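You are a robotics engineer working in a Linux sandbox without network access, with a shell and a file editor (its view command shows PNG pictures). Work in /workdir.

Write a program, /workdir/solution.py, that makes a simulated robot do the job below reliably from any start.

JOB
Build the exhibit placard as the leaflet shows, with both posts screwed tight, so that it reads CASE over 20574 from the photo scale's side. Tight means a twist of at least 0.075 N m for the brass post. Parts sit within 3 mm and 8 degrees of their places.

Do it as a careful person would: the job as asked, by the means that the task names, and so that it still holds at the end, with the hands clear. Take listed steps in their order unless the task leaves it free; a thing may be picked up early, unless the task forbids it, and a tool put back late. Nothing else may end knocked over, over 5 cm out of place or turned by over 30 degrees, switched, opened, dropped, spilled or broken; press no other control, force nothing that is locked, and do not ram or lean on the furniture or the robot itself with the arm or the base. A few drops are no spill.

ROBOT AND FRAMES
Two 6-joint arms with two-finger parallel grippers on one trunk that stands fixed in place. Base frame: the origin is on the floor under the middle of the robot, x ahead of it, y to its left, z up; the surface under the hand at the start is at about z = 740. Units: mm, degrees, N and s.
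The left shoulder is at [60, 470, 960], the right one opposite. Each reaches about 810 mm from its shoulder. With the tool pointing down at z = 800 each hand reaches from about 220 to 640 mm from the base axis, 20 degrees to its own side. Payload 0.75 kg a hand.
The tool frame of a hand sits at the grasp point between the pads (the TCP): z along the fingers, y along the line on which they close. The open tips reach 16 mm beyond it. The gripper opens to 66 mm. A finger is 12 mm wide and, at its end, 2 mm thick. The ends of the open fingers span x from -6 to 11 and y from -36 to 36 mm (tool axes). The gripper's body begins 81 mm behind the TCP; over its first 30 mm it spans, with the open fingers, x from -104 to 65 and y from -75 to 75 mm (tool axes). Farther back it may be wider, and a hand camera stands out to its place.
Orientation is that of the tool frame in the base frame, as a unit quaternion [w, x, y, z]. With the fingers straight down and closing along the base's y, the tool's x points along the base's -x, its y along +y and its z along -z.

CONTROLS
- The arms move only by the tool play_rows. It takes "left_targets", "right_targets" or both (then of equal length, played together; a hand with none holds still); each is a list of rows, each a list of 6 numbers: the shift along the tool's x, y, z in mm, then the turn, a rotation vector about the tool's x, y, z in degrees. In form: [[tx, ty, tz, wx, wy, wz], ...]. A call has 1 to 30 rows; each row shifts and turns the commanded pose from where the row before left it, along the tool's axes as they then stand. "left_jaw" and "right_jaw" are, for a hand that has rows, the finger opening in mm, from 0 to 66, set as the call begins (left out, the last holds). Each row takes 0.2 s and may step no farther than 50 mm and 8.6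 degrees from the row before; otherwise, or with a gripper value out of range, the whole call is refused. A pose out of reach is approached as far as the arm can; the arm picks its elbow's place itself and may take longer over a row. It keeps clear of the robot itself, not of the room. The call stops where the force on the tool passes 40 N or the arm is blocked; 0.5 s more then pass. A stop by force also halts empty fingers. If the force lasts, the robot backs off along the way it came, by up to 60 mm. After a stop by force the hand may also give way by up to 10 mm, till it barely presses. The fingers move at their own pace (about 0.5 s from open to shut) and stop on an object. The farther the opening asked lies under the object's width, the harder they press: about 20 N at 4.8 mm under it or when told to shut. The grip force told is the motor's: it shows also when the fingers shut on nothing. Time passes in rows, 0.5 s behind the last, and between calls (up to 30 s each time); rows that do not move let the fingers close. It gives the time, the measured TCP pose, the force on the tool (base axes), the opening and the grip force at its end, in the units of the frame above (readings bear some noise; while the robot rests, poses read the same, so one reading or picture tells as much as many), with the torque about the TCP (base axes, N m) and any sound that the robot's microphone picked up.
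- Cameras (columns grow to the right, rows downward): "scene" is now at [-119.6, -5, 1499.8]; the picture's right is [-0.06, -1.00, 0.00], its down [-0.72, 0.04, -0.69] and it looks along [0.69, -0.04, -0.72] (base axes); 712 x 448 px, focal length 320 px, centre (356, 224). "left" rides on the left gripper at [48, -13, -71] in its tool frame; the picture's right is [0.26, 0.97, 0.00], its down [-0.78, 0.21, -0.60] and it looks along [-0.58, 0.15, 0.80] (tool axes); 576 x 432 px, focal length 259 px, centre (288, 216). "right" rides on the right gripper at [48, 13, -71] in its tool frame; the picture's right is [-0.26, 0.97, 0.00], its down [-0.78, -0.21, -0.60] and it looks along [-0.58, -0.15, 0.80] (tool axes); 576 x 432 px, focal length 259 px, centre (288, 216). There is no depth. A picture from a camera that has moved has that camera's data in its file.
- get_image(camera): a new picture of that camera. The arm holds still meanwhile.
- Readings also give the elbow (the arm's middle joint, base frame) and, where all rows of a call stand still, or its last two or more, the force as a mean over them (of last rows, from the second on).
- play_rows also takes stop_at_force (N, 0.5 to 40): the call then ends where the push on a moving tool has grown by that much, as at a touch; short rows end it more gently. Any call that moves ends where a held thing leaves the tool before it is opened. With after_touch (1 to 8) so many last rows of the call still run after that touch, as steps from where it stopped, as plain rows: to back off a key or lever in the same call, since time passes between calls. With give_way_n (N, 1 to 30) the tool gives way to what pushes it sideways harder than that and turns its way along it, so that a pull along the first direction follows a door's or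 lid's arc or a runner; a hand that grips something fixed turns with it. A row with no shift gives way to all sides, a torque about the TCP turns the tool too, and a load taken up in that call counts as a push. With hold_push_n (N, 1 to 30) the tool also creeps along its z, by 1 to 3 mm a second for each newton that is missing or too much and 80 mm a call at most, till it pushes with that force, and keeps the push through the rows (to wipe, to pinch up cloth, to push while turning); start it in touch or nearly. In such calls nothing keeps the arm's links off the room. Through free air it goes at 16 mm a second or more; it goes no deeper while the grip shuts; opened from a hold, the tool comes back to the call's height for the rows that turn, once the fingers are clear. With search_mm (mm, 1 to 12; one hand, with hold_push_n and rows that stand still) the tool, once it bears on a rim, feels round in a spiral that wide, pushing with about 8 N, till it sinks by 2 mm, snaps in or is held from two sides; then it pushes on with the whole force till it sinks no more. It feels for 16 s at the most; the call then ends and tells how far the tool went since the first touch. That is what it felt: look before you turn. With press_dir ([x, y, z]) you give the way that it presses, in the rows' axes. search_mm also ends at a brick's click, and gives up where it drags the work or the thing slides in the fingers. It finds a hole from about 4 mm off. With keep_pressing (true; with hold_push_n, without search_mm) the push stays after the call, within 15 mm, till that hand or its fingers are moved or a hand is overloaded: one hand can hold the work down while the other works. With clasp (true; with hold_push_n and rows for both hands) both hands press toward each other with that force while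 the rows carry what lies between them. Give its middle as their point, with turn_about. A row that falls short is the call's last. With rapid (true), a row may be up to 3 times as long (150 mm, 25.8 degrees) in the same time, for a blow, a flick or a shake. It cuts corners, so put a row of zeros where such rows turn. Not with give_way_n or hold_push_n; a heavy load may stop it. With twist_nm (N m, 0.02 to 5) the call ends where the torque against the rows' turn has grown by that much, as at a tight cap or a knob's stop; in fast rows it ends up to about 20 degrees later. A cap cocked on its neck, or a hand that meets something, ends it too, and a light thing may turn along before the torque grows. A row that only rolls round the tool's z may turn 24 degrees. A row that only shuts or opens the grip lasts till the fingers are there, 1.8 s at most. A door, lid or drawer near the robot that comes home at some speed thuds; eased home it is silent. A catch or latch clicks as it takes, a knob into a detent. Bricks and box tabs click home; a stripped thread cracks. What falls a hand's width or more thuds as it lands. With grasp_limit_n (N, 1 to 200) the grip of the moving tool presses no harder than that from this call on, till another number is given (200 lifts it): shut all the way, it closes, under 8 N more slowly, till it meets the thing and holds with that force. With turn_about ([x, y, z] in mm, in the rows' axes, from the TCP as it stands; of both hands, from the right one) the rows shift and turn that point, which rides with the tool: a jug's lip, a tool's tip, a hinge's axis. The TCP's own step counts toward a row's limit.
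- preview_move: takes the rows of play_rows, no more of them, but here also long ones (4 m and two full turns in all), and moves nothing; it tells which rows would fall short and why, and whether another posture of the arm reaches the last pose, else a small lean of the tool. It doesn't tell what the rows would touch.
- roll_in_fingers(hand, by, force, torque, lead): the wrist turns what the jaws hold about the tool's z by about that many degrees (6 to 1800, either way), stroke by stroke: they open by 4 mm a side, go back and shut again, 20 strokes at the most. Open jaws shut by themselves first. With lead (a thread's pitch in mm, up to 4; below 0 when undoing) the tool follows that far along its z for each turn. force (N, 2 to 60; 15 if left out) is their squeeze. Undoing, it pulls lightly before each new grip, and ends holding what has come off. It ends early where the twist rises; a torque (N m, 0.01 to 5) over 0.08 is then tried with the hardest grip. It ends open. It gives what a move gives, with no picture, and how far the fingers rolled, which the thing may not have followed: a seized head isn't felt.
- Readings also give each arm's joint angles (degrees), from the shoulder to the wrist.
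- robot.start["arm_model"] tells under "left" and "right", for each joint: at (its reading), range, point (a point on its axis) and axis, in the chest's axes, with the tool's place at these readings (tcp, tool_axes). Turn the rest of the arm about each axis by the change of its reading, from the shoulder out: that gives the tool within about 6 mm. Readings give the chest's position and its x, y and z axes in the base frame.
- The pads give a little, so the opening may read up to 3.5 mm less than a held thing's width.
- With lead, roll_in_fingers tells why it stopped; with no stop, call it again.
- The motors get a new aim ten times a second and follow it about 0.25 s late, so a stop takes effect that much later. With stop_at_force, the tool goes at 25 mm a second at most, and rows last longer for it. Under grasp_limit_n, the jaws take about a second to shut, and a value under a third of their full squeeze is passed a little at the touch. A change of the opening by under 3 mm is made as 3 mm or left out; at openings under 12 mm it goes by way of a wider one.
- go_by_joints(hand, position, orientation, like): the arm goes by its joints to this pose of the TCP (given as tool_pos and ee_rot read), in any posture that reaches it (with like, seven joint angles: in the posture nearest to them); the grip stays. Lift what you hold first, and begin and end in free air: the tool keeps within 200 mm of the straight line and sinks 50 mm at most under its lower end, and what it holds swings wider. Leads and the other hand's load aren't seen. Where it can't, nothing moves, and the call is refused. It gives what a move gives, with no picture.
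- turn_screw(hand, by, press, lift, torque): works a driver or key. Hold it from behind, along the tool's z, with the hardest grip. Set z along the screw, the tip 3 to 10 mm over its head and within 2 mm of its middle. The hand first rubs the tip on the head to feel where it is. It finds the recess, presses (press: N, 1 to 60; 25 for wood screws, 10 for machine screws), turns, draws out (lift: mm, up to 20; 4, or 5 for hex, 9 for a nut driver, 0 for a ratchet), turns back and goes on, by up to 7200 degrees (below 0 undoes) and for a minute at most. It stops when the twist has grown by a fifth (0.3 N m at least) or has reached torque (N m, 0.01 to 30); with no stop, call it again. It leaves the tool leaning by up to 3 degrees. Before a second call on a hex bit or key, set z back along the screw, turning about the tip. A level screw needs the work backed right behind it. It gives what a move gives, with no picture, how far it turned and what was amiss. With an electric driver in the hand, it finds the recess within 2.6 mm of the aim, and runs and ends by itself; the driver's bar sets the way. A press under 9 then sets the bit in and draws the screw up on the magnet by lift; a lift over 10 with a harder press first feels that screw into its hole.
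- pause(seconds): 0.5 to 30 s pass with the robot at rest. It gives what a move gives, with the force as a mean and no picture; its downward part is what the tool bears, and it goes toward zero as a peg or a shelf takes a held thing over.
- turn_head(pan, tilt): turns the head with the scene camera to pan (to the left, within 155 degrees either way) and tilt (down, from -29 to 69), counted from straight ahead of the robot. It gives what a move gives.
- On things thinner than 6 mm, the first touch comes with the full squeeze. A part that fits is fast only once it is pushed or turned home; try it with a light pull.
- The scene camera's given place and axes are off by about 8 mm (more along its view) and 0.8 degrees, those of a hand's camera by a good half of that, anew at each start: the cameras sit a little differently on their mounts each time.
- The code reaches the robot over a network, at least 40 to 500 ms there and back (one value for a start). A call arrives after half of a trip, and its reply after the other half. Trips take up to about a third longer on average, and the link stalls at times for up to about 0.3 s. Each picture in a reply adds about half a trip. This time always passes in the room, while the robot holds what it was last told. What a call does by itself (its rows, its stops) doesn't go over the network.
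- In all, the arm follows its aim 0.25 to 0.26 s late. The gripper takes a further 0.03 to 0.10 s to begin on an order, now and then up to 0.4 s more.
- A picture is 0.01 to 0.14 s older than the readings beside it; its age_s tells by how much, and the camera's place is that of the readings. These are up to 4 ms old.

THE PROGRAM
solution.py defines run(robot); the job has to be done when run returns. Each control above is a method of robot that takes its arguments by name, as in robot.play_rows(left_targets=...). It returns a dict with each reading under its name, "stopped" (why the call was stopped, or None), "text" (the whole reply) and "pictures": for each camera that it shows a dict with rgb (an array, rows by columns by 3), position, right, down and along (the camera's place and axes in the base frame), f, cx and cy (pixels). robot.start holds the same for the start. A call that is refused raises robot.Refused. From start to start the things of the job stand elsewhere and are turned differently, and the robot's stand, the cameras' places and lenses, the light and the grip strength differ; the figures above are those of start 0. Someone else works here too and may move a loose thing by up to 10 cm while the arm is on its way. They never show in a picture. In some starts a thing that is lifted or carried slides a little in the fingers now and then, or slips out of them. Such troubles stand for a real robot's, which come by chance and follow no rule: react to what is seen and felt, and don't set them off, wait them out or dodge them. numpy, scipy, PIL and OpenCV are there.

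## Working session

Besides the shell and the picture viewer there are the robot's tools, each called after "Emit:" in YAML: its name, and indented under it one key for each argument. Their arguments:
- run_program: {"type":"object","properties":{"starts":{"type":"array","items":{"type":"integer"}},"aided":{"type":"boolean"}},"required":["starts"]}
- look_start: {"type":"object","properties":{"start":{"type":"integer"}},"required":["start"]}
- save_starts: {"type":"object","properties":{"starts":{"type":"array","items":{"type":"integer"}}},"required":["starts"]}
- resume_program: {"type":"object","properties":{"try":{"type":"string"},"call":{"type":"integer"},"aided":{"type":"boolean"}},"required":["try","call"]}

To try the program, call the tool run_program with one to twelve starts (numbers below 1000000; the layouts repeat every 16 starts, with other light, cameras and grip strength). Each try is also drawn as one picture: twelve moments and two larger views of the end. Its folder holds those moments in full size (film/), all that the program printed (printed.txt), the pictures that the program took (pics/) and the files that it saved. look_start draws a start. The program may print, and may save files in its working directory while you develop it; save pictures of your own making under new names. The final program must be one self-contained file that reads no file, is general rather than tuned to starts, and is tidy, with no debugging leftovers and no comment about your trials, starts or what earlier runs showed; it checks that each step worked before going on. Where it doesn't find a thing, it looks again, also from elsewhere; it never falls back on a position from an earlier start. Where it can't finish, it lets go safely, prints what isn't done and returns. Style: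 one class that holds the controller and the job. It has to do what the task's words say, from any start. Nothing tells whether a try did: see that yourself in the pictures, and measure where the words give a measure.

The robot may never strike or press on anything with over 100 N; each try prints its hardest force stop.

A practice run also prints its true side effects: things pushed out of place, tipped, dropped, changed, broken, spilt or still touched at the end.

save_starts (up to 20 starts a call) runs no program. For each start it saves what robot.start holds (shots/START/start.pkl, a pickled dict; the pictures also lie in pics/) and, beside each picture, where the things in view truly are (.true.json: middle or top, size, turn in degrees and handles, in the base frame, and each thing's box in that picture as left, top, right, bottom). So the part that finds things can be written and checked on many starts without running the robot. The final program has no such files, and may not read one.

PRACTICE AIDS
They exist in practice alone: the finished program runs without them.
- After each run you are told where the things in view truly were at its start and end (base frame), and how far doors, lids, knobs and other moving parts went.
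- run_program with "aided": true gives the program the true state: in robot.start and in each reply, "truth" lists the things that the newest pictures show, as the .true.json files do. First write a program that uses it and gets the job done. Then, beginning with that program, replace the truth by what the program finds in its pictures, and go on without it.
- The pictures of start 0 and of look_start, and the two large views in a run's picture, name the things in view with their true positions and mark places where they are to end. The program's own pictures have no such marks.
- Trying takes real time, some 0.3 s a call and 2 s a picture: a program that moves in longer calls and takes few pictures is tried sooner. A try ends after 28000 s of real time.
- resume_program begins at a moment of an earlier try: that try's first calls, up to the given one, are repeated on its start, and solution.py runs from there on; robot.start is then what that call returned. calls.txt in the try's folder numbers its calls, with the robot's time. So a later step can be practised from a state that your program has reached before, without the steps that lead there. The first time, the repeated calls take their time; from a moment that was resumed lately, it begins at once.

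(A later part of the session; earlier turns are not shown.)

```bash
cd /workdir && cat src/b_parts.py src/c_pictures.py
```

```text
# ---------------------------------------------------------------- the parts

TABLE = 740.
PLATE = 24.5
ROW = 20.
PITCH = 48.
HOLE = 138.
FRAME = -29.
SLOT = 10.
STUB = 10.
SHOULDER = 52.
POST = 132.
SOCKET = 10.

# The table, the leaflets that stand along its back, and the other kits at its two ends.
ROOM = boxes((150, 1200, -1200, 1200, TABLE - 200, TABLE), (785, 1200, -1200, 1200, TABLE, TABLE + 270),
             (150, 1200, 680, 1200, TABLE, TABLE + 80), (150, 1200, -1200, -600, TABLE, TABLE + 160))


def base_edges():
    rows = [outline((-160, 160, -55, 55, 2.5, PLATE), BLUE, 5)]
    rows += [patch((PITCH * i, ROW, PLATE), 20.6 * X, 6.6 * Y, DARK, 3) for i in range(-2, 3)]
    for s in (-1, 1):
        rows += [ring((s * HOLE, ROW, PLATE), 3.2, DARK, 10), ring((s * HOLE, -35, PLATE + .5), 3.7, GOLD, 10)]
        long = outline((-100, 100, FRAME + 13 * s, FRAME + 15.8 * s, PLATE, PLATE + 4), GOLD, 5)
        short = outline((101.6 * s, 104.4 * s, FRAME - 11, FRAME + 11, PLATE, PLATE + 4), GOLD, 3)
        rows += [long[abs(long[:, 3]) > .5], short[abs(short[:, 4]) > .5]]
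    return np.vstack(rows)


def rail_edges():
    return np.vstack([outline((-152, 152, -12, 12, 0, 18), BLUE, 4)]
                     + [patch((PITCH * (i - 1.5), 0, 18), 20.6 * X, 6.6 * Y, DARK, 3) for i in range(4)]
                     + [ring((s * HOLE, 0, 18), 6.8, DARK, 16) for s in (-1, 1)])


def title_edges():
    return np.vstack([outline((-152, 152, -11, 11, 0, 36), BLUE, 3)])


def scale_edges():
    return np.vstack([outline((-100, 100, -12, 12, 0, 16), WHITE, 3)])


def post_edges():
    return np.vstack([rod(SHOULDER + 12, POST - 3, 5.7, GOLD, 3), rod(STUB, SHOULDER, 7.5, GOLD, 2.5),
                      ring((POST - 1) * Z, 4.6, GOLD, 16, rim=True), ring(STUB * Z, 7.7, GOLD, 36, -Z, rim=True)])


def shape(edges, *spans):
    return Record(edges=edges, solid=boxes(*spans))


SHAPES = {
    "base": shape(base_edges(), (-160, 160, -55, 55, 0, PLATE)),
    "rail": shape(rail_edges(), (-152, 152, -12, 12, 0, 18)),
    "title": shape(title_edges(), (-152, 152, -11, 11, 0, 36)),
    "scale": shape(scale_edges(), (-100, 100, -12, 12, 0, 16)),
    "post": shape(post_edges(), (-6, 6, -6, 6, 0, POST), (-7.5, 7.5, -7.5, 7.5, STUB, SHOULDER)),
    "number": shape(outline((-20, 20, -6, 6, 0, 50), WHITE, 2, 1.5), (-20, 20, -6, 6, 0, 50)),
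    "letter": shape(outline((-20, 20, -6, 6, 0, 50), GOLD, 2, 1.5), (-20, 20, -6, 6, 0, 50)),
}


# ---------------------------------------------------------------- pictures

def pixels(view, points):
    """Where points given in the camera's frame lie in its picture."""
    return points[..., :2] / np.maximum(points[..., 2:], 1e-3) * view.f + view.centre


def sample(image, uv):
    flat = uv.reshape(len(uv), -1, 2).astype(np.float32)
    values = cv2.remap(image, flat[..., 0], flat[..., 1], cv2.INTER_LINEAR, borderMode=cv2.BORDER_REPLICATE)
    return values.reshape(uv.shape[:-1] + image.shape[2:])


def look_up(image, uv):
    """The nearest pixels' values; places beyond the picture read as its border."""
    rows, columns = image.shape[:2]
    return image[np.clip(uv[..., 1] + .5, 0, rows - 1).astype(int), np.clip(uv[..., 0] + .5, 0, columns - 1).astype(int)]


def project(view, T, edges):
    """Edges of a part posed at T from the camera: points, pixels, outward normals, and which show."""
    sight = unit(inv(T)[..., None, :3, 3] - edges[:, :3])
    first = ((sight * edges[:, 6:9]).sum(-1) > .03) | ~edges[:, 6:9].any(1)
    second = (sight * edges[:, 9:12]).sum(-1) > .03
    out = unit(np.cross(edges[:, 3:6], sight)) * np.where(first, 1., -1.)[..., None]
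    points = apply(T, edges[:, :3] + edges[:, 13:] * out)
    normals = unit((out @ np.swapaxes(T[..., :3, :3], -1, -2))[..., :2])
    uv = pixels(view, points)
    return points, uv, normals, (first != second) & (points[..., 2] > 15) & look_up(view.free, uv)


def edge_slopes(view, T, points, normals):
    """How far each edge point moves along its normal for a small twist of the part."""
    push = np.c_[normals, -(normals * points[:, :2]).sum(1) / points[:, 2]] * view.f / points[:, 2:]
    return np.c_[push @ T[:3, :3], RAD * np.cross(points - T[:3, 3], push) @ T[:3, :3]]


def find_edges(view, uv, normals, tints, reach):
    """The offset of the best edge along each normal, and how far it can be trusted."""
    steps = np.arange(-reach - 2.5, reach + 2.6, .5)
    along = np.c_[-normals[:, 1], normals[:, 0]]
    places = (uv[:, None, None] + steps[:, None, None] * normals[:, None, None]
              + np.array([-1., 0, 1])[:, None] * along[:, None, None])
    colours = sample(view.image, places).mean(2)
    level = np.einsum("nsc,nc->ns", np.log(colours + 10), TINTS[tints])
    drop = level[:, 3:-7] - level[:, 7:-3]
    peak = (drop >= level[:, 2:-8] - level[:, 6:-4]) & (drop > level[:, 4:-6] - level[:, 8:-2])
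    merit = peak * np.minimum(drop, .25 + .15 * drop) * np.exp(-.5 * (steps[5:-5] / reach) ** 2)
    each, best = np.arange(len(uv)), merit.argmax(1)
    around = colours[each[:, None], best[:, None] + np.arange(11)]
    profile = np.einsum("nsc,nc->ns", around, around[:, 2] - around[:, 8])
    slope = profile[:, :-4] - profile[:, 4:]
    top = slope[:, 1:-1].argmax(1) + 1
    a, b, c = (slope[each, top + k] for k in (-1, 0, 1))
    offset = steps[best + top + 2] + np.clip(.25 * (a - c) / np.minimum(a - 2 * b + c, -1e-6), -.5, .5)
    strength = merit[each, best]
    return offset, (strength > .05) * np.minimum(strength / .2, 1)


def edge_maps(view, tint, spread):
    """For eight directions, how near each pixel is to an edge of that tint that faces that way."""
    if (tint, spread) not in view.maps:
        level = np.log(cv2.GaussianBlur(view.image, (0, 0), view.blur) + 10) @ TINTS[tint]
        gx, gy = (-cv2.Sobel(level, cv2.CV_32F, *order) / 8 for order in ((1, 0), (0, 1)))
        size = np.hypot(gx, gy) + 1e-6
        strength = np.clip((size - .015) / .05, 0, 1) * view.free
        disc = cv2.getStructuringElement(cv2.MORPH_ELLIPSE, (spread | 1, spread | 1))
        layers = []
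        for angle in np.arange(8) * np.pi / 4:
            facing = np.clip(((gx * np.cos(angle) + gy * np.sin(angle)) / size - .75) / .15, 0, 1)
            layer = cv2.dilate((255 * strength * facing).astype(np.uint8), disc)
            layers.append(cv2.GaussianBlur(layer, (0, 0), spread / 2.5))
        view.maps[tint, spread] = np.array(layers)
    return view.maps[tint, spread]


def edge_support(view, T, edges, spread):
    """For each pose, the share of the part's edges that the picture bears out."""
    _, uv, normals, shown = project(view, T, edges)
    rows, columns = view.free.shape
    u, v = np.clip(uv[..., 0] + .5, 0, columns - 1).astype(int), np.clip(uv[..., 1] + .5, 0, rows - 1).astype(int)
    way = np.round(np.arctan2(normals[..., 1], normals[..., 0]) * 4 / np.pi).astype(int) % 8
    support = np.zeros(u.shape)
    for tint in np.unique(edges[:, 12]).astype(int):
        k = edges[:, 12] == tint
        support[:, k] = edge_maps(view, tint, spread)[way[:, k], v[:, k], u[:, k]] / 255
    count = shown.sum(1)
    return (support * shown).sum(1) / (.7 * count + .3 * count.max() + 1)


def search(view, T, edges, cover, rng, count=1500):
    """The likeliest twists of a part from T, best first, within the given covariance."""
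    edges = edges[rng.permutation(len(edges))[:140]]
    root = np.linalg.cholesky(cover + 1e-6 * np.eye(6))
    guesses, scatter = rng.normal(size=(count, 6)) * 1.25, .45
    for spread in (9, 6, 6, 3, 3):
        merit = edge_support(view, T @ twist(guesses @ root.T), edges, spread) - .006 * norm(guesses) ** 2
        best = guesses[np.argsort(-merit)[:20]]
        guesses = np.vstack([best, np.repeat(best, 20, 0) + rng.normal(size=(400, 6)) * scatter
                             * rng.uniform(.2, 1, (400, 1))])
        scatter *= .6
    return best @ root.T


def fit_edges(view, T, edges, cover, start, reaches):
    """Draws a part's edges onto the picture's, starting at a twist from the expected pose T."""
    prior, change = np.linalg.inv(cover + 1e-6 * np.eye(6)), np.array(start, float)
    for reach in reaches:
        now = T @ twist(change)
        points, uv, normals, shown = project(view, now, edges)
        if shown.sum() < 10:
            return None
        offset, trust = find_edges(view, uv[shown], normals[shown], edges[shown, 12].astype(int), reach)
        slopes = edge_slopes(view, now, points[shown], normals[shown])
        slopes[:, :3] = slopes[:, :3] @ twist(change)[:3, :3].T
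        wanted = offset + slopes @ change
        for share in (.7, .45, .3, .25):
            miss = wanted - slopes @ change
            weights = trust / (1 + (miss / (share * max(reach, 3))) ** 2) ** 2 / (.4 + shown.sum() / 250)
            weight = slopes.T @ (slopes * weights[:, None])
            pull = slopes.T @ (weights * wanted)
            change = np.linalg.solve(weight + prior, pull)
    agrees = (trust > 0) & (abs(wanted - slopes @ change) < 1.2)
    return Record(change=change, weight=weight, pull=pull, share=agrees.mean(), count=agrees.sum(),
                  surprise=change @ prior @ change, uv=uv[shown], agrees=agrees)


def finger_mask(view, mount, gap):
    """Which pixels of a hand camera's picture look past its own fingers."""
    free = np.ones(view.free.shape, np.uint8)
    for side in (-1, 1):
        corners = np.vstack([FINGER_CORNERS, FINGER_KNUCKLE])
        uv = pixels(view, apply(inv(mount), (corners + Y * gap / 2) * [1, side, 1]))
        far = [uv[1] + (uv[3] - uv[1]) * 4, uv[0] + (uv[2] - uv[0]) * 8]
        for hull in (uv[:4], uv[3:]):
            cv2.fillConvexPoly(free, cv2.convexHull(np.vstack([hull, far]).clip(-9000, 9000).astype(np.int32)), 0)
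    return cv2.erode(free, np.ones((7, 7), np.uint8)) > 0
```

```bash
cd /workdir && cat src/d_state.py
```

```text
# ---------------------------------------------------------------- the controller and the job

Setback = RuntimeError


class PlacardBuilder:
    """Keeps one joint estimate of the arms, cameras and parts, and builds the placard with it."""

    def __init__(self, robot):
        self.robot, self.reading = robot, robot.start
        self.rng = np.random.default_rng(0)
        self.cover = np.zeros((0, 0))
        self.links, self.parts, self.arms = [], [], {}
        self.furniture = [ROOM]
        self.scene = self.new_link(np.eye(4), [5, 5, 9, .6, .6, .6])
        for hand in HANDS:
            shoulder = shift(*np.round(self.reading["chest position"]) + [60, 470 * SIDE[hand], 0])
            tool = self.read_tool(hand)
            given = inv(tool) @ self.given_camera(self.reading["pictures"][hand])
            self.arms[hand] = Record(
                hand=hand, shoulder=shoulder, command=tool, synced=False, held=None,
                q=inverse(inv(shoulder) @ tool), sag=np.zeros(6), way=np.zeros(6), gap=OPEN,
                stand=self.new_link(shift(z=-4) @ shoulder, [4, 4, 4, .6, .6, .6]),
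                zero=self.new_link(np.zeros(6), [.8, .8, .8, 2.6, 2.2, 2.2]),
                play=self.new_link(np.eye(4), [.8, .8, .8, .25, .25, .25]),
                mount=self.new_link(given, [3.5, 3.5, 7, .45, .45, .45]))

    # ------------------------------------------------------------ the estimate

    def new_link(self, value, sigmas):
        """Adds six unknowns to the estimate: a pose, or the zero errors of an arm's joints."""
        first = len(self.cover)
        link = Record(value=value, slot=slice(first, first + 6), sigmas=np.array(sigmas, float))
        self.cover = np.pad(self.cover, (0, 6))
        self.cover[link.slot, link.slot] = np.diag(link.sigmas ** 2)
        self.links.append(link)
        return link

    def loosen(self, link, sigmas, keep=1.):
        """Makes a link less certain; `keep` is the share of its old error that remains."""
        self.cover[link.slot] *= keep
        self.cover[:, link.slot] *= keep
        self.cover[link.slot, link.slot] += np.diag(np.square(sigmas)) if np.ndim(sigmas) == 1 else sigmas

    def through(self, start, link):
        """Extends a pose, with its slopes in the unknowns, by one link."""
        T, slopes = start[0] @ link.value, start[1].copy()
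        slopes[:, link.slot] += adjoint(T)
        return T, slopes

    def locate(self, thing):
        """The world pose of an arm's tool, a part or the world (None), with its slopes."""
        if thing is None:
            return np.eye(4), np.zeros((6, len(self.cover)))
        if not hasattr(thing, "hand"):
            return self.through(self.locate(thing.parent), thing.link)
        stand, slopes = self.through(self.locate(None), thing.stand)
        q = thing.q + thing.zero.value
        tool = stand @ forward(q)
        slopes[:, thing.zero.slot] = adjoint(tool) @ joint_slopes(q)
        return self.through((tool, slopes), thing.play)

    def where(self, thing):
        return self.locate(thing)[0]

    def camera(self, view):
        if view.arm:
            return self.through(self.locate(view.arm), view.arm.mount)
        return self.through((view.given, self.locate(None)[1]), self.scene)

    @staticmethod
    def relative(frame, thing):
        """A located thing's pose from a located frame, with the slopes of a twist of the thing."""
        return inv(frame[0]) @ thing[0], adjoint(inv(thing[0])) @ (thing[1] - frame[1])

    def learn(self, slopes, weight, pull, floor):
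        """Takes in a measured twist, given by its normal equations, good to `floor` at best."""
        spread = self.cover @ slopes.T
        gain = spread @ np.linalg.inv(np.eye(6) + weight @ (slopes @ spread + np.diag(np.square(floor))))
        change = gain @ pull
        self.cover -= gain @ weight @ spread.T
        self.cover = (self.cover + self.cover.T) / 2
        for link in self.links:
            step = change[link.slot]
            link.value = link.value + step if link.value.ndim == 1 else link.value @ twist(step)

    def new_part(self, kind, T, sigmas):
        part = Record(kind=kind, shape=SHAPES[kind], parent=None, link=self.new_link(T, sigmas),
                      glyph=None, placed=False, number=len(self.parts))
        self.parts.append(part)
        return part

    def attach(self, part, parent, T, sigmas):
        """From now on the part rides with `parent`, at about T from it."""
        part.parent, part.link.value = parent, T
        self.loosen(part.link, sigmas, keep=0)

    # ------------------------------------------------------------ readings

    def read_tool(self, hand):
        w, x, y, z = self.reading[hand + "_ee_rot"]
        return pose(Rotation.from_quat([x, y, z, w]).as_matrix(), self.reading[hand + "_tool_pos"])

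    @staticmethod
    def given_camera(picture):
        axes = np.array([picture["right"], picture["down"], picture["along"]]).T
        return pose(Rotation.from_matrix(axes).as_matrix(), picture["position"])

    def read_joints(self, arm):
        """The joint angles that fit both the rounded joint readings and the tool reading."""
        flip = -SIDE[arm.hand]
        q = np.delete(self.reading[arm.hand + "_joint angles"], 2) * [flip, 1, 1, flip, 1, flip]
        slopes, miss = joint_slopes(q), untwist(inv(arm.shoulder @ forward(q)) @ self.read_tool(arm.hand))
        return q + np.linalg.solve(slopes.T @ slopes + 2.5 * np.eye(6), slopes.T @ miss)

    def note_joints(self, arm):
        """Takes in the readings. What was known of the joints' play fades as they move."""
        q = self.read_joints(arm)
        keep = np.exp(-norm(q - arm.q) / 40)
        arm.play.value = twist(keep * untwist(arm.play.value))
        self.loosen(arm.play, arm.play.sigmas * np.sqrt(1 - keep ** 2), keep)
        for link in (arm.stand, arm.zero):
            self.loosen(link, link.sigmas * .02 * np.sqrt(1 - keep))
        arm.q = q

    def call(self, control, **arguments):
        self.reading = getattr(self.robot, control)(**arguments)
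        for hand, arm in self.arms.items():
            self.note_joints(arm)
            arm.gap = self.reading[hand + "_finger_gap"]
        return self.reading

    # ------------------------------------------------------------ seeing

    def picture(self, arm=None):
        """A new picture from that arm's camera, or from the scene camera."""
        name = arm.hand if arm else "scene"
        picture = self.robot.get_image(camera=name)["pictures"][name]
        view = Record(arm=arm, image=np.asarray(picture["rgb"], np.float32), f=picture["f"], maps={},
                      centre=np.array([picture["cx"], picture["cy"]]) - .5, given=self.given_camera(picture),
                      blur=1.1 if arm else .7)
        view.free = np.pad(np.ones(np.array(view.image.shape[:2]) - 8, bool), 4)
        if arm:
            view.inside = view.free.copy()
            view.free &= finger_mask(view, arm.mount.value, arm.gap)
            arm.view = view
        return view

    def arm_solid(self, arm):
        """Boxes round an arm's gripper and forearm as it stands."""
        elbow = arm.stand.value @ link_frames(arm.q + arm.zero.value)[2]
        gripper = joined([finger_boxes(arm.gap), palm_boxes(arm.hand)])
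        return joined([moved(self.where(arm), gripper), moved(elbow, FOREARM_BOX)])

    def part_solids(self, but=()):
        return joined(moved(self.where(part), part.shape.solid) for part in self.parts
                      if not any(part is other for other in but))

    def screened(self, view, part, eyes, points):
        """For each eye, which points of a part lie behind another part or the other arm."""
        holder = [part.parent] if hasattr(part.parent, "kind") else []
        screens = joined([self.part_solids(but=[part] + holder)]
                         + [self.arm_solid(arm) for arm in self.arms.values() if arm is not view.arm])
        seat = joined(moved(self.where(other), other.shape.solid) for other in holder)
        return [hidden(eye, points, screens, 1.5) | hidden(eye, points, seat, -.3) for eye in eyes]

    def match(self, view, T, edges, cover):
        """The best fit of edges that are expected at T from the camera, or None."""
        points, _, normals, shown = project(view, T, edges)
        if shown.sum() < 12:
            return None
        slopes = edge_slopes(view, T, points[shown], normals[shown])
        doubt = np.sqrt(np.percentile(np.einsum("ni,ij,nj->n", slopes, cover, slopes), 85))
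        fits = [fit_edges(view, T, edges, cover, np.zeros(6), (6, 4, 3, 2))]
        if doubt > 2 or not fits[0] or fits[0].share < .7:
            starts = search(view, T, edges, cover, self.rng, 3000 if doubt > 8 else 800)
            fits += [fit_edges(view, T, edges, cover, start, (4, 3, 2, 2)) for start in starts[[0, 3, 9]]]
        fits = [fit for fit in fits if fit and fit.count >= 12]
        most = max([fit.count for fit in fits], default=1)
        return max(fits, key=lambda fit: fit.share + .3 * fit.count / most - .004 * fit.surprise, default=None)

    def track(self, view, part, need=.6):
        """Measures a part in a picture. True if it is there, False if not, None if out of sight."""
        camera, located = self.camera(view), self.locate(part)
        T, slopes = self.relative(camera, located)
        edges = part.shape.edges
        edges = edges[~self.screened(view, part, [camera[0][:3, 3]], apply(located[0], edges[:, :3]))[0]]
        if project(view, T, edges)[3].sum() < 20:
            return None
        floor = np.array([.15, .15, .15, .1, .1, .1]) * max(1, norm(T[:3, 3]) / 200)
        fit = self.match(view, T, edges, slopes @ self.cover @ slopes.T + np.diag(floor ** 2))
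        found = fit is not None and fit.share >= need and fit.surprise < 45
        if found:
            self.learn(slopes, fit.weight, fit.pull, floor)
        return bool(found)

    def find_fingers(self, arm):
        """Finds the camera's true place on the gripper from the outline of the fingers."""
        view = self.picture(arm)
        view.free = view.inside
        T, slopes = self.relative(self.camera(view), self.locate(arm))
        fit = self.match(view, T, finger_edges(arm.gap), slopes @ self.cover @ slopes.T + .01 * np.eye(6))
        found = fit is not None and fit.share > .7
        if found:
            self.learn(slopes, fit.weight, fit.pull, [.05] * 6)
        return found
```

```bash
cd /workdir && cat src/e_motion.py src/f_travel.py; cat dev/devlib.py dev/build.py
```

```text
    # ------------------------------------------------------------ moving

    def joints_for(self, arm, T):
        """The joint readings at which the tool truly stands at T."""
        return inverse(inv(arm.stand.value) @ T @ inv(arm.play.value)) - arm.zero.value

    def tool_at(self, arm, q):
        return arm.stand.value @ forward(q + arm.zero.value) @ arm.play.value

    @staticmethod
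    def friction(q):
        """How far a command has to lead each joint before that moves."""
        reach = norm(link_frames(q)[3][:2, 3])
        return np.array([.2, .15 + .0011 * reach, .33, .08, .08, .2])

    def command(self, arm, targets, jaw=None, **options):
        """Plays commanded poses as rows. True if the arm went through with them."""
        rows, last = [], arm.command
        for target in targets:
            step = untwist(inv(last) @ target)
            count = int(max(norm(step[:3]) / 48, norm(step[3:]) / 8.3)) + 1
            for following in between(last, target, np.arange(1, count + 1) / count):
                rows.append(untwist(inv(last) @ following).tolist())
                last = following
        if jaw is not None:
            options[arm.hand + "_jaw"] = float(jaw)
        for chunk in np.array_split(rows, (len(rows) + 29) // 30):
            reply = self.call("play_rows", **{arm.hand + "_targets": chunk.tolist()}, **options)
            if reply["stopped"] or "out of reach" in reply["text"]:
                self.lose_command(arm)
                return False
        arm.command = last
        return True

    def lose_command(self, arm):
        """After a stop the robot holds a command that is only known to be near the readings."""
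        arm.command, arm.synced = arm.shoulder @ forward(arm.q - arm.sag), False
        arm.way = np.zeros(6)

    def sync(self, arm):
        """Puts the robot's command where it is believed to be. The tool must be in free air."""
        if arm.synced:
            return
        x, y, z, w = Rotation.from_matrix(arm.command[:3, :3]).as_quat()
        try:
            self.call("go_by_joints", hand=arm.hand, position=arm.command[:3, 3].tolist(),
                      orientation=[w, x, y, z], like=self.reading[arm.hand + "_joint angles"])
        except self.robot.Refused:
            return
        arm.sag, arm.synced = arm.q - inverse(inv(arm.shoulder) @ arm.command), True

    def follow(self, arm, path, jaw=None, rest=1, free=True, **options):
        """Leads the joints through the readings in `path`, making up for their sag and friction."""
        targets, last = [], arm.q
        for q in path:
            moves = abs(q - last) > [.03, .08, .1, .15, .15, .15]
            arm.way, last = np.where(moves, np.sign(q - last), arm.way), np.where(moves, q, last)
            lead = last + arm.way * self.friction(q)
            targets.append(arm.shoulder @ forward(lead - arm.sag))
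        done = self.command(arm, targets + targets[-1:] * rest, jaw, **options)
        if done and free:
            arm.sag = arm.sag + np.clip(arm.q - last, -2, 2) * [1, 1, 1, .6, .6, .8]
        return done

    def line(self, arm, T, step=12., **options):
        """Moves the tool straight to T."""
        now = self.where(arm)
        change = untwist(inv(now) @ T)
        count = int(max(norm(change[:3]) / step, norm(change[3:]) * 4 / step)) + 1
        return self.follow(arm, self.joints_for(arm, between(now, T, np.arange(1, count + 1) / count)), **options)

    def settle(self, arm, T, point=PAD, within=.5, tries=4):
        """Corrects the tool till a point of it lies where T would have it. Gives what is left."""
        for remaining in range(tries, -1, -1):
            error = inv(T) @ self.where(arm)
            miss = T[:3, :3] @ (apply(error, point) - point)
            left = max(norm(miss * [1, 1, .4]), norm(untwist(error)[3:]) * 1.2)
            if left < within or not remaining:
                return left
            self.line(arm, T)

    def set_jaw(self, arm, gap, rows=3, **options):
        self.command(arm, [arm.command] * rows, gap, **options)

    # ------------------------------------------------------------ free ways

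    def room(self, arm, q, gap, but=(), load=None, enough=40.):
        """The clearance of the arm and what it holds, for each of the joint readings q."""
        if load is None:
            load = moved(arm.held.link.value, arm.held.shape.solid) if arm.held else boxes()
        frames, halves = joined([finger_boxes(gap), palm_boxes(arm.hand), load])
        links = link_frames(q + arm.zero.value)
        frames = np.concatenate([(links[-1] @ arm.play.value)[:, None] @ frames, links[2][:, None] @ FOREARM_BOX[0]], 1)
        around = [self.part_solids(but=[arm.held, *but]), self.arm_solid(self.arms[OTHER[arm.hand]])]
        return clearance(arm.stand.value @ frames, np.vstack([halves, FOREARM_BOX[1]]),
                         joined(self.furniture + around), enough)

    def within_reach(self, arm, T, limit=594.):
        """The pose T, drawn toward the shoulder if the arm would be stretched there."""
        wrist = T[:3, 3] - WRIST * T[:3, 2] - arm.stand.value[:3, 3]
        excess = norm(wrist[:2]) - np.sqrt(max(limit ** 2 - wrist[2] ** 2, 0))
        return shift(*-unit(wrist[:2]) * max(excess, 0)) @ T

    @staticmethod
    def eased(corners, pace=1.):
        """Joint readings, one for each row, that start and stop gently at each corner."""
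        path = []
        for a, b in zip(corners, corners[1:]):
            step = untwist(inv(forward(a)) @ forward(b))
            size = max(norm(step[:3]) / 26, norm(step[3:]) / 5, abs(b - a).max() / 5.5) / pace
            if size > .02:
                count = int(size) + 2
                path.append(a + np.outer(1 - np.cos(np.arange(1, count + 1) * np.pi / count), b - a) / 2)
        return np.vstack(path) if path else corners[-1][None]

    def travel(self, arm, T, jaw=None, pace=1.):
        """Takes the tool to T on a way that keeps clear of everything known."""
        self.sync(arm)
        gap = max(arm.gap, jaw or 0)
        ends = arm.q, self.joints_for(arm, T)
        near = self.room(arm, np.array(ends), gap)

        def raised(q, height, back=0.):
            tool = shift(z=height) @ self.tool_at(arm, q)
            inward = unit(arm.stand.value[:2, 3] - tool[:2, 3])
            q = self.joints_for(arm, self.within_reach(arm, shift(*inward * back) @ tool))
            return np.clip(q, *JOINT_RANGE)

        lifts = ((0, 0), (45, 0), (90, 0), (150, 0), (210, 0), (90, 90), (180, 120), (270, 120))
        options = sorted(itertools.product(lifts, repeat=2), key=lambda pair: np.sum(pair))
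        best = None
        for first, last in options:
            corners = [ends[0], raised(ends[0], *first) if first[0] else ends[0],
                       raised(ends[1], *last) if last[0] else ends[1], ends[1]]
            path = self.eased(corners, .8)
            places = self.tool_at(arm, np.vstack([ends[0], path]))[:, :3, 3]
            gone = np.cumsum(norm(np.diff(places, axis=0)))
            wanted = np.minimum(np.minimum(near[0] + .15 * gone, near[1] + .15 * (gone[-1] - gone)) - 2, 26)
            spare = (self.room(arm, path, gap, enough=28.) - wanted).min()
            if best is None or spare > best[0]:
                best = spare, corners
            if spare >= 0:
                break
        if best[0] < -18:
            raise Setback("no free way for the %s arm" % arm.hand)
        if not self.follow(arm, self.eased(best[1], pace), jaw, rest=2):
            raise Setback("the %s arm was stopped on its way" % arm.hand)

    def park(self, arm):
        """Draws an arm back to its own side, out of the other's way and the scene camera's view."""
        rest = shift(300, 520 * SIDE[arm.hand], 1030) @ DOWN
        if norm(self.where(arm)[:3, 3] - rest[:3, 3]) > 60:
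            self.travel(arm, rest, OPEN)

    # ------------------------------------------------------------ looking

    def viewpoint(self, arm, point, parts, distance, elevation=(35, 85), azimuth=(-180, 180), count=900):
        """A tool pose from which that arm's camera sees most of the parts round a point, and its merit."""
        draw = self.rng.uniform
        aim = turn(X, -draw(8, 24, count)) @ turn(Y, draw(-12, 12, count))
        cameras = (shift(*point) @ turn(Z, draw(*azimuth, count)) @ turn(Y, 90 - draw(*elevation, count))
                   @ shift(z=draw(*distance, count)) @ DOWN @ turn(Z, draw(-180, 180, count)) @ aim)
        tools = cameras @ inv(arm.mount.value)
        q = self.joints_for(arm, tools)
        effort = abs(q - arm.q) @ [.012, .012, .012, .006, .008, .005] + np.maximum(tilt(tools @ DOWN) - 45, 0) / 30
        fit = np.flatnonzero(joint_room(q) > 4)
        fit = fit[np.argsort(effort[fit])[:120]]
        fit = fit[self.room(arm, q[fit], OPEN, enough=26.) > 24][:36]
        lens = Record(f=arm.view.f, centre=arm.view.centre, free=arm.view.inside, arm=arm)
        lens.free = cv2.erode((finger_mask(lens, arm.mount.value, OPEN) & lens.free).astype(np.uint8),
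                              np.ones((21, 21), np.uint8)) > 0
        merit = -effort[fit]
        for part in parts:
            T = self.where(part)
            few = part.shape.edges[self.rng.permutation(len(part.shape.edges))[:160]]
            covered = self.screened(lens, part, cameras[fit, :3, 3], apply(T, few[:, :3]))
            for i, camera in enumerate(cameras[fit]):
                points, _, normals, shown = project(lens, inv(camera) @ T, few)
                shown &= ~covered[i]
                slopes = edge_slopes(lens, inv(camera) @ T, points[shown], normals[shown]) * [1, 1, 1, .7, .7, .7]
                merit[i] += np.linalg.slogdet(np.eye(6) + slopes.T @ slopes / 8)[1] / 2 + 2 * shown.mean()
        return (tools[fit[merit.argmax()]], merit.max()) if len(fit) else (None, -np.inf)

    def look(self, arms, point, parts, distance, **angles):
        """Takes a picture of the parts with the best placed of the given empty hands."""
        choices = [(*self.viewpoint(arm, point, parts, distance, **angles), arm) for arm in arms]
        T, _, arm = max(choices, key=lambda choice: choice[1])
        if T is None:
            return None
        self.travel(arm, T, OPEN)
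        return self.picture(arm)

# ======== development only
import pickle,traceback,time
np.set_printoptions(precision=2,suppress=True,linewidth=160)
KIND={'placard base':'base','letter rail':'rail','title bar':'title','photo scale':'scale','brass post':'post','number tile':'number','letter tile':'letter'}
class Logged:
    def __init__(s,robot): s.robot=robot; s.start=robot.start; s.Refused=robot.Refused; s.log=[]; s.notes=[]; s.n=0
    def __getattr__(s,name):
        f=getattr(s.robot,name)
        def g(**a):
            try: r=f(**a)
            except s.Refused as e: s.log.append((name,a,{'refused':str(e)})); s.notes.append((len(s.log),'REFUSED %s %s'%(name,e))); raise
            s.log.append((name,a,r))
            if 'text' in r and name!='get_image':
                extra=[l for l in r['text'].split('\n') if l.strip() and not any(l.startswith(k) for k in ('clock','left_','right_','chest','head','truth','left joints','right joints'))]
                if extra: s.notes.append((len(s.log),'   <%s> '%name+' | '.join(extra)[:400]))
            return r
        return g
class Dev(PlacardBuilder):
    def __init__(s,robot):
        super().__init__(Logged(robot)); s.fits=[]; s.lastfit=None; s.t0=time.process_time()
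    def say(s,*a): s.robot.notes.append((len(s.robot.log),' '.join(str(np.round(x,2)) if isinstance(x,(float,np.ndarray,np.floating)) else str(x) for x in a)))
    def picture(s,arm=None):
        v=super().picture(arm); v.n=len(s.robot.log); return v
    def match(s,view,T,edges,cover):
        f=super().match(view,T,edges,cover); s.lastfit=f
        if f: s.fits.append(dict(n=view.n,uv=f.uv,agrees=f.agrees,share=f.share,T=T@twist(f.change),kind=getattr(s,'tracking',None),f=view.f,centre=view.centre))
        return f
    def track(s,view,part,*a,**k):
        s.tracking=part.kind; s.lastfit=None
        r=super().track(view,part,*a,**k); f=s.lastfit; s.tracking=None
        if r is not None: s.say('   track',view.arm.hand[0] if view.arm else 's',part.kind,part.number,r,*(('%.2f n%d s%.0f'%(f.share,f.count,f.surprise),np.round(f.change,1)) if f else ()))
        return r
    def dump(s):
        s.say('cpu',time.process_time()-s.t0,'clock',s.reading['clock'])
        pickle.dump((s.robot.start,s.robot.log),open('log.pkl','wb')); pickle.dump(s.fits,open('fits.pkl','wb'))
        open('notes.txt','w').write(''.join('%d %s\n'%n for n in s.robot.notes))
    def from_truth(s,truth,sig=(1,1,.2,.1,.1,1)):
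        for t in truth:
            k=KIND.get(t['name'])
            if k: s.new_part(k,shift(t['centre'][0],t['centre'][1],t['foot_top_z'][0])@turn(Z,t['yaw']),(2,2,.5,2,2,.1) if k=='post' else sig)
    def of(s,kind): return [p for p in s.parts if p.kind==kind]
    def jump(s,arm,T,jaw=None):
        q=s.joints_for(arm,T); n=int(abs(q-arm.q).max()/5)+3
        return s.follow(arm,arm.q+(q-arm.q)*((1-np.cos(np.arange(1,n+1)*np.pi/n))/2)[:,None],jaw=jaw,rest=2)
    def cal(s):
        for arm in s.arms.values():
            s.sync(arm); s.jump(arm,shift(330,480*SIDE[arm.hand],1020)@DOWN)
        for arm in s.arms.values():
            s.jump(arm,shift(480,430*SIDE[arm.hand],1130)@turn(Y,-75)@DOWN)
            for g in (66,46,26):
                s.set_jaw(arm,g); s.say('fingers',s.find_fingers(arm),s.lastfit and s.lastfit.share)
            s.jump(arm,shift(330,480*SIDE[arm.hand],1020)@DOWN,jaw=66)
def guarded(robot,f):
    b=Dev(robot)
    try: f(b)
    except Exception: b.say(traceback.format_exc()); print(traceback.format_exc()[-600:])
    finally: b.dump()
def status(b,arm,tag):
    r=b.reading; h=arm.hand
    b.say(tag,'t',r['clock'],'F',r[h+'_force'],'T',r[h+'_ft_torque'],'gap',arm.gap,r[h+'_grasp_force'])
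def truth(b,name,near):
    T=[t for t in b.robot.log[-1][2].get('truth',[]) if t['name']==name]
    if T: t=min(T,key=lambda t:norm(np.array(t['centre'])-near)); b.say('   truth',{k:v for k,v in t.items() if k not in('box','name','size')})
import sys,glob
files=sorted(glob.glob('/workdir/src/*.py'))
src=''.join(open(f).read() for f in files)
if len(sys.argv)>1:
    src+='\n'+open('/workdir/dev/devlib.py').read()+'\n'
    for f in sys.argv[1:]: src+=open(f).read()
open('/workdir/solution.py','w').write(src)
open('/workdir/dev/sol.py','w').write(src)
```

```bash
cd /workdir && cat dev/e7.py; cat dev/e5.py; cat dev/show.py dev/crop.py dev/lay.py; python3 dev/lay.py; ls runs runs/013_start0 shots/0 shots/0/pics
```

```text
def exp(b):
    b.from_truth(b.robot.start['truth']); b.cal()
    base=b.of('base')[0]; L,R=b.arms['left'],b.arms['right']
    def goto(q):
        R.command=R.shoulder@forward(q); R.synced=False; t=b.reading['clock']; b.sync(R); return R.synced
    def all_(v):
        for p in b.parts:
            if p.kind in('base','post'): b.track(v,p,.5)
    for k,(d,x) in enumerate((((260,320),0),((180,240),90))):
        v=b.look([R],apply(b.where(base),[x,0,20]),[base],d); all_(v)
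    post=min(b.of('post'),key=lambda p:norm(b.where(p)[:2,3]-[60,-470]))
    for k in range(2):
        v=b.look([R],apply(b.where(post),[0,0,90]),b.of('post'),(150,200),elevation=(30,55)); all_(v)
    G=shift(z=76)@turn(Z,60)@DOWN@shift(-3)
    P=lambda:shift(*apply(b.where(post),[0,0,70]))@shift(z=-70)
    b.travel(R,P()@G@shift(z=-95),jaw=36); all_(b.picture(R))
    b.line(R,P()@G@shift(z=-25));all_(b.picture(R))
    b.line(R,P()@G); b.say('settle',b.settle(R,P()@G,within=1.2))
    b.set_jaw(R,0,4); status(b,R,'grip'); P=P()
    b.attach(post,R,inv(G),[1.5,.3,1,.7,2,.01]); R.held=post
    b.line(R,shift(z=60)@P@G,step=8); all_(b.picture(R))
    hole=lambda:b.where(base)@shift(HOLE,ROW,PLATE)
    rel=lambda:untwist(inv(hole())@b.where(post))
    at=lambda h:b.joints_for(R,shift(*hole()[:3,3])@shift(z=h)@inv(post.link.value))
    def see():
        b.loosen(post.link,[.5,.1,.5,.2,.7,0]); v=b.picture(R); b.track(v,post,.5); b.track(v,base); b.say('rel',rel())
    b.travel(R,b.tool_at(R,at(40))); see()
    aside=np.array([1,0,0,1,0,1.]); lag=R.sag.copy()
    for mode in ('goto','row','rows'):
        ms=[]
        for it in range(5):
            goto(at(45)-lag+aside); goto(at(35)-lag); goto(at(20)-lag); p0=rel()[:3]
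            if mode=='goto': goto(at(14)-lag)
            if mode=='row': b.command(R,[R.shoulder@forward(at(14)-lag)]*2)
            if mode=='rows': b.command(R,[R.shoulder@forward(at(h)-lag) for h in (18,16,14,14)])
            ms.append(np.r_[p0,rel()[:3]-p0])
        b.say(mode,np.mean(ms,0),np.std(ms,0))
    goto(at(45)-lag+aside); goto(at(35)-lag); goto(at(20)-lag); lag=lag+R.q-at(20)
    for it in range(3):
        goto(at(30)-lag+aside); goto(at(20)-lag); ok=goto(at(4)-lag); lag=lag+R.q-at(4); b.say(ok); see()
    for h in (-1,-5,-9):
        b.say('goto',h,goto(at(h)-lag),rel()); status(b,R,'')
    see(); truth(b,'brass post',hole()[:3,3])
    for k in range(2):
        b.call('play_rows',right_targets=[[0,0,0,0,0,15.]]*8,hold_push_n=3,turn_about=[3,0,0]); status(b,R,'turn'); b.say('rel',rel())
        b.picture(R); truth(b,'brass post',hole()[:3,3])
    for k in range(3):
        b.call('roll_in_fingers',hand='right',by=1080,force=15,lead=.8); status(b,R,'roll'); b.say('rel',rel())
        b.picture(R); truth(b,'brass post',hole()[:3,3])
    b.lose_command(R); b.set_jaw(R,40); b.line(R,b.where(R)@shift(z=-90))
def run(robot): guarded(robot,exp)
def exp(b):
    b.from_truth(b.robot.start['truth']); b.cal()
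    base=b.of('base')[0]; L,R=b.arms['left'],b.arms['right']
    def all_(v):
        for p in b.parts:
            if p.kind in('base','post'): b.track(v,p)
    for arm in (R,):
        for k,(d,x) in enumerate((((260,320),0),((180,240),90))):
            v=b.look([arm],apply(b.where(base),[-x*SIDE[arm.hand],0,20]),[base],d); all_(v)
    post=min(b.of('post'),key=lambda p:norm(b.where(p)[:2,3]-[60,-470]))
    for k in range(2):
        v=b.look([R],apply(b.where(post),[0,0,90]),b.of('post'),(150,200),elevation=(30,55)); all_(v)
    P=b.where(post); P=shift(*P[:3,3])
    G=shift(z=POST-8)@turn(Z,-60)@DOWN@shift(-3)
    b.travel(R,P@G@shift(z=-50),jaw=36); all_(b.picture(R))
    P=shift(*apply(b.where(post),[0,0,POST-8]))@shift(z=8-POST)
    b.line(R,P@G); b.say('settle',b.settle(R,P@G,within=1.2))
    b.set_jaw(R,0,4); status(b,R,'grip')
    b.attach(post,R,inv(G),[1.5,.3,1,.7,2,.01]); R.held=post
    b.line(R,shift(z=60)@P@G,step=8); all_(b.picture(R))
    hole=lambda:b.where(base)@shift(HOLE,ROW,PLATE)
    rel=lambda:untwist(inv(hole())@b.where(post))
    for h in (30,14,4):
        T=shift(*hole()[:3,3])@shift(z=h)@inv(post.link.value)
        (b.travel if h==30 else b.line)(R,T); b.say('settle',b.settle(R,T,post.link.value[:3,3],within=1.))
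        v=b.picture(R); b.track(v,post); b.track(v,base); b.say('rel',rel())
    status(b,R,'hover')
    b.call('play_rows',right_targets=[[0.]*6]*5,hold_push_n=5,search_mm=4); status(b,R,'search'); b.say('rel',rel())
    v=b.picture(R); b.track(v,post); b.track(v,base); b.say('rel',rel()); truth(b,'brass post',hole()[:3,3])
    b.call('play_rows',right_targets=[[0,0,0,0,0,20.]]*6,hold_push_n=4); status(b,R,'turn'); b.say('rel',rel())
    b.picture(); truth(b,'brass post',hole()[:3,3])
    for k in range(4):
        b.call('roll_in_fingers',hand='right',by=1080,force=15,lead=.8); status(b,R,'roll'); b.say('rel',rel())
        b.picture(R); truth(b,'brass post',hole()[:3,3]); truth(b,'placard base',hole()[:3,3])
    b.lose_command(R); b.set_jaw(R,40); b.line(R,b.where(R)@shift(z=-50))
def run(robot): guarded(robot,exp)
# python3 dev/show.py RUN n1,n2,.. | a-b  [cols] [scale]: pictures with their fits
import sys,pickle,numpy as np,cv2
run=sys.argv[1]; st,log=pickle.load(open(f'/workdir/runs/{run}/log.pkl','rb')); fits=pickle.load(open(f'/workdir/runs/{run}/fits.pkl','rb'))
if '-' in sys.argv[2]: a,b=map(int,sys.argv[2].split('-')); ns=[n for n in range(a,min(b,len(log))+1) if log[n-1][0]=='get_image']
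else: ns=list(map(int,sys.argv[2].split(',')))
cols=int(sys.argv[3]) if len(sys.argv)>3 else 3; k=float(sys.argv[4]) if len(sys.argv)>4 else 1; ims=[]
for n in ns:
    name,a,r=log[n-1]; im=cv2.resize(r['pictures'][a['camera']]['rgb'][:,:,::-1],None,fx=k,fy=k,interpolation=cv2.INTER_CUBIC)
    for f in fits:
        if f['n']==n and len(sys.argv)<6:
            for u,i in zip(((f['uv']+.5)*k-.5)[::1 if k>=1 else 2],f['agrees'][::1 if k>=1 else 2]): cv2.circle(im,tuple(np.round(u*8).astype(int).tolist()),4,(0,255,0) if i else (255,0,255),-1,cv2.LINE_AA,3)
    if a['camera']!='scene': im=np.ascontiguousarray(im[::-1,::-1])
    cv2.putText(im,f"{n} {a['camera']}",(4,14),0,.5,(0,255,255)); ims.append(im)
h=max(i.shape[0] for i in ims); w=max(i.shape[1] for i in ims); W=np.zeros((h*((len(ims)+cols-1)//cols),w*min(cols,len(ims)),3),np.uint8)
for i,im in enumerate(ims): W[i//cols*h:,i%cols*w:][:im.shape[0],:im.shape[1]]=im
cv2.imwrite('/workdir/v/a.png',W); print(ns)
# python3 dev/crop.py x0,y0,x1,y1 scale cols RUN:n,n RUN:n ...
import sys,pickle,numpy as np,cv2
x0,y0,x1,y1=map(int,sys.argv[1].split(',')); k=float(sys.argv[2]); cols=int(sys.argv[3]); ims=[]
for spec in sys.argv[4:]:
    run,ns=spec.split(':'); st,log=pickle.load(open(f'/workdir/runs/{run}/log.pkl','rb')); fits=pickle.load(open(f'/workdir/runs/{run}/fits.pkl','rb'))
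    for n in map(int,ns.split(',')):
        name,a,r=log[n-1]; im=cv2.resize(r['pictures'][a['camera']]['rgb'][y0:y1,x0:x1,::-1],None,fx=k,fy=k,interpolation=cv2.INTER_CUBIC)
        im=((im/255.)**.75*255).astype(np.uint8)
        for f in fits:
            if f['n']==n:
                for u,i in zip((f['uv']-[x0,y0]+.5)*k-.5,f['agrees']): cv2.circle(im,tuple(np.round(u*8).astype(int).tolist()),7,(0,255,0) if i else (255,0,255),-1,cv2.LINE_AA,3)
        if a['camera']!='scene': im=np.ascontiguousarray(im[::-1,::-1])
        cv2.putText(im,f"{run[4:]} {n}",(4,14),0,.5,(0,255,255)); ims.append(im)
h=max(i.shape[0] for i in ims); w=max(i.shape[1] for i in ims); W=np.zeros((h*((len(ims)+cols-1)//cols),w*min(cols,len(ims)),3),np.uint8)
for i,im in enumerate(ims): W[i//cols*h:,i%cols*w:][:im.shape[0],:im.shape[1]]=im
cv2.imwrite('/workdir/v/a.png',W)
import json,numpy as np,glob
def things(s):
    out={}
    for f in sorted(glob.glob(f'/workdir/shots/{s}/pics/*.true.json')):
        for t in json.load(open(f))['things']: out[(t['name'],tuple(t['centre']))]=t
    return list(out.values())
if __name__=='__main__':
  for s in range(16):
    T=things(s); g=lambda n:[t for t in T if t['name']==n]
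    B=g('placard base')[0]; a=np.radians(B['yaw']); ex=np.array([np.cos(a),np.sin(a)]); ey=np.array([-ex[1],ex[0]]); c=np.array(B['centre'][:2])
    d=lambda p:'%d/%d'%(np.hypot(p[0]-60,p[1]-470),np.hypot(p[0]-60,p[1]+470))
    f=lambda t:'(%d,%d,%d)%s'%(t['centre'][0],t['centre'][1],t['yaw'],d(t['centre']))
    print(s,'base',f(B),'holes',d(c-138*ex+20*ey),d(c+138*ex+20*ey),'posts',[f(t) for t in g('brass post')],'title',[f(t) for t in g('title bar')],'rail',[f(t) for t in g('letter rail')],'ntiles',len(g('number tile'))+len(g('letter tile')),'far',max(min(map(int,d(t['centre']).split('/'))) for t in g('number tile')+g('letter tile')))
  print({t['name'] for s in range(16) for t in things(s)})
0 base (445,-22,-96)624/590 holes 550/718 742/497 posts ['(495,-272,-105)860/477', '(479,-330,-105)903/441'] title ['(580,-52,-94)736/667'] rail ['(303,-11,-103)538/519'] ntiles 9 far 641
1 base (474,52,-87)588/666 holes 509/786 708/585 posts ['(634,-183,-92)869/641', '(633,-243,-92)914/616'] title ['(565,70,-90)644/739'] rail ['(322,24,-95)517/559'] ntiles 9 far 732
2 base (445,65,-91)558/659 holes 487/786 676/565 posts ['(484,-211,-76)802/496', '(498,-269,-76)859/481'] title ['(574,-262,-96)894/554'] rail ['(350,91,-88)477/631'] ntiles 9 far 705
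3 base (439,-28,-89)625/582 holes 535/702 751/503 posts ['(602,-285,-64)929/572', '(628,-339,-64)988/582'] title ['(581,-40,89)729/675'] rail ['(310,-50,-104)576/488'] ntiles 9 far 690
4 base (527,56,-92)624/703 holes 564/825 733/618 posts ['(468,-231,-84)811/472', '(474,-290,-84)865/451'] title ['(631,130,-90)664/828'] rail ['(337,47,-89)505/586'] ntiles 9 far 660
5 base (454,48,-90)577/650 holes 502/775 696/561 posts ['(587,-166,-74)825/608', '(604,-224,-74)881/597'] title ['(569,62,-100)652/736'] rail ['(340,70,-90)488/608'] ntiles 9 far 687
6 base (443,-56,-84)650/563 holes 548/676 781/501 posts ['(406,-330,-77)871/373', '(420,-389,-77)931/369'] title ['(606,-189,103)855/614'] rail ['(299,-38,-95)561/493'] ntiles 9 far 648
7 base (448,-9,-94)616/602 holes 540/728 735/512 posts ['(445,-335,-57)892/407', '(478,-385,-57)951/426'] title ['(559,-10,-91)692/678'] rail ['(292,-18,-99)540/508'] ntiles 9 far 697
8 base (418,63,-81)542/642 holes 445/760 671/565 posts ['(502,-220,-100)819/507', '(492,-280,-100)865/471'] title ['(613,-69,-88)772/683'] rail ['(290,-44,-92)563/484'] ntiles 9 far 614
9 base (459,-38,-89)645/588 holes 556/706 770/514 posts ['(569,-314,-57)934/532', '(601,-364,-57)994/551'] title ['(615,-53,88)762/694'] rail ['(307,-120,-79)639/428'] ntiles 9 far 601
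10 base (496,85,-88)581/705 holes 514/827 696/621 posts ['(530,-144,-86)773/571', '(535,-204,-86)824/544'] title ['(637,-137,-86)837/666'] rail ['(374,-3,-92)567/562'] ntiles 9 far 673
11 base (436,19,-92)587/616 holes 509/743 707/525 posts ['(547,-232,-78)854/542', '(559,-291,-78)910/530'] title ['(556,33,84)661/706'] rail ['(340,20,-90)530/564'] ntiles 9 far 685
12 base (438,-40,-89)634/572 holes 542/692 761/495 posts ['(454,-302,-91)866/428', '(453,-362,-91)920/407'] title ['(559,-68,-82)733/640'] rail ['(341,-33,-89)576/519'] ntiles 9 far 573
13 base (432,-36,-87)628/571 holes 531/690 756/497 posts ['(557,-271,-98)892/535', '(549,-330,-98)937/508'] title ['(585,-59,-94)745/666'] rail ['(340,-30,-90)573/521'] ntiles 9 far 653
14 base (429,-71,-91)654/543 holes 562/664 781/466 posts ['(477,-328,-87)900/440', '(480,-388,-87)955/427'] title ['(521,-77,-88)715/605'] rail ['(261,-108,-76)611/414'] ntiles 9 far 683
15 base (459,-105,-95)699/540 holes 615/660 821/465 posts ['(527,-317,-102)915/491', '(515,-376,-102)960/464'] title ['(582,-96,91)769/642'] rail ['(339,-91,-84)626/470'] ntiles 9 far 675
{'number tile', 'letter rail', 'post block', 'tile block', 'photo scale', 'title bar', 'letter tile', 'brass post', 'placard base'}
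runs:
002_start1
003_start0
004_start0
005_start0
005_start12
005_start3
005_start6
006_start0
006_start3
007_start3
008_start0
009_start0
010_start0
010_start12
010_start7
011_start12
011_start13
012_start13
013_start0
013_start12

runs/013_start0:
calls.txt
film
film.png
fits.pkl
log.pkl
notes.txt
pics
printed.txt
solution.py

shots/0:
pics
start.pkl

shots/0/pics:
000_left.json
000_left.png
000_left.true.json
000_right.json
000_right.png
000_right.true.json
000_scene.json
000_scene.png
000_scene.true.json
```

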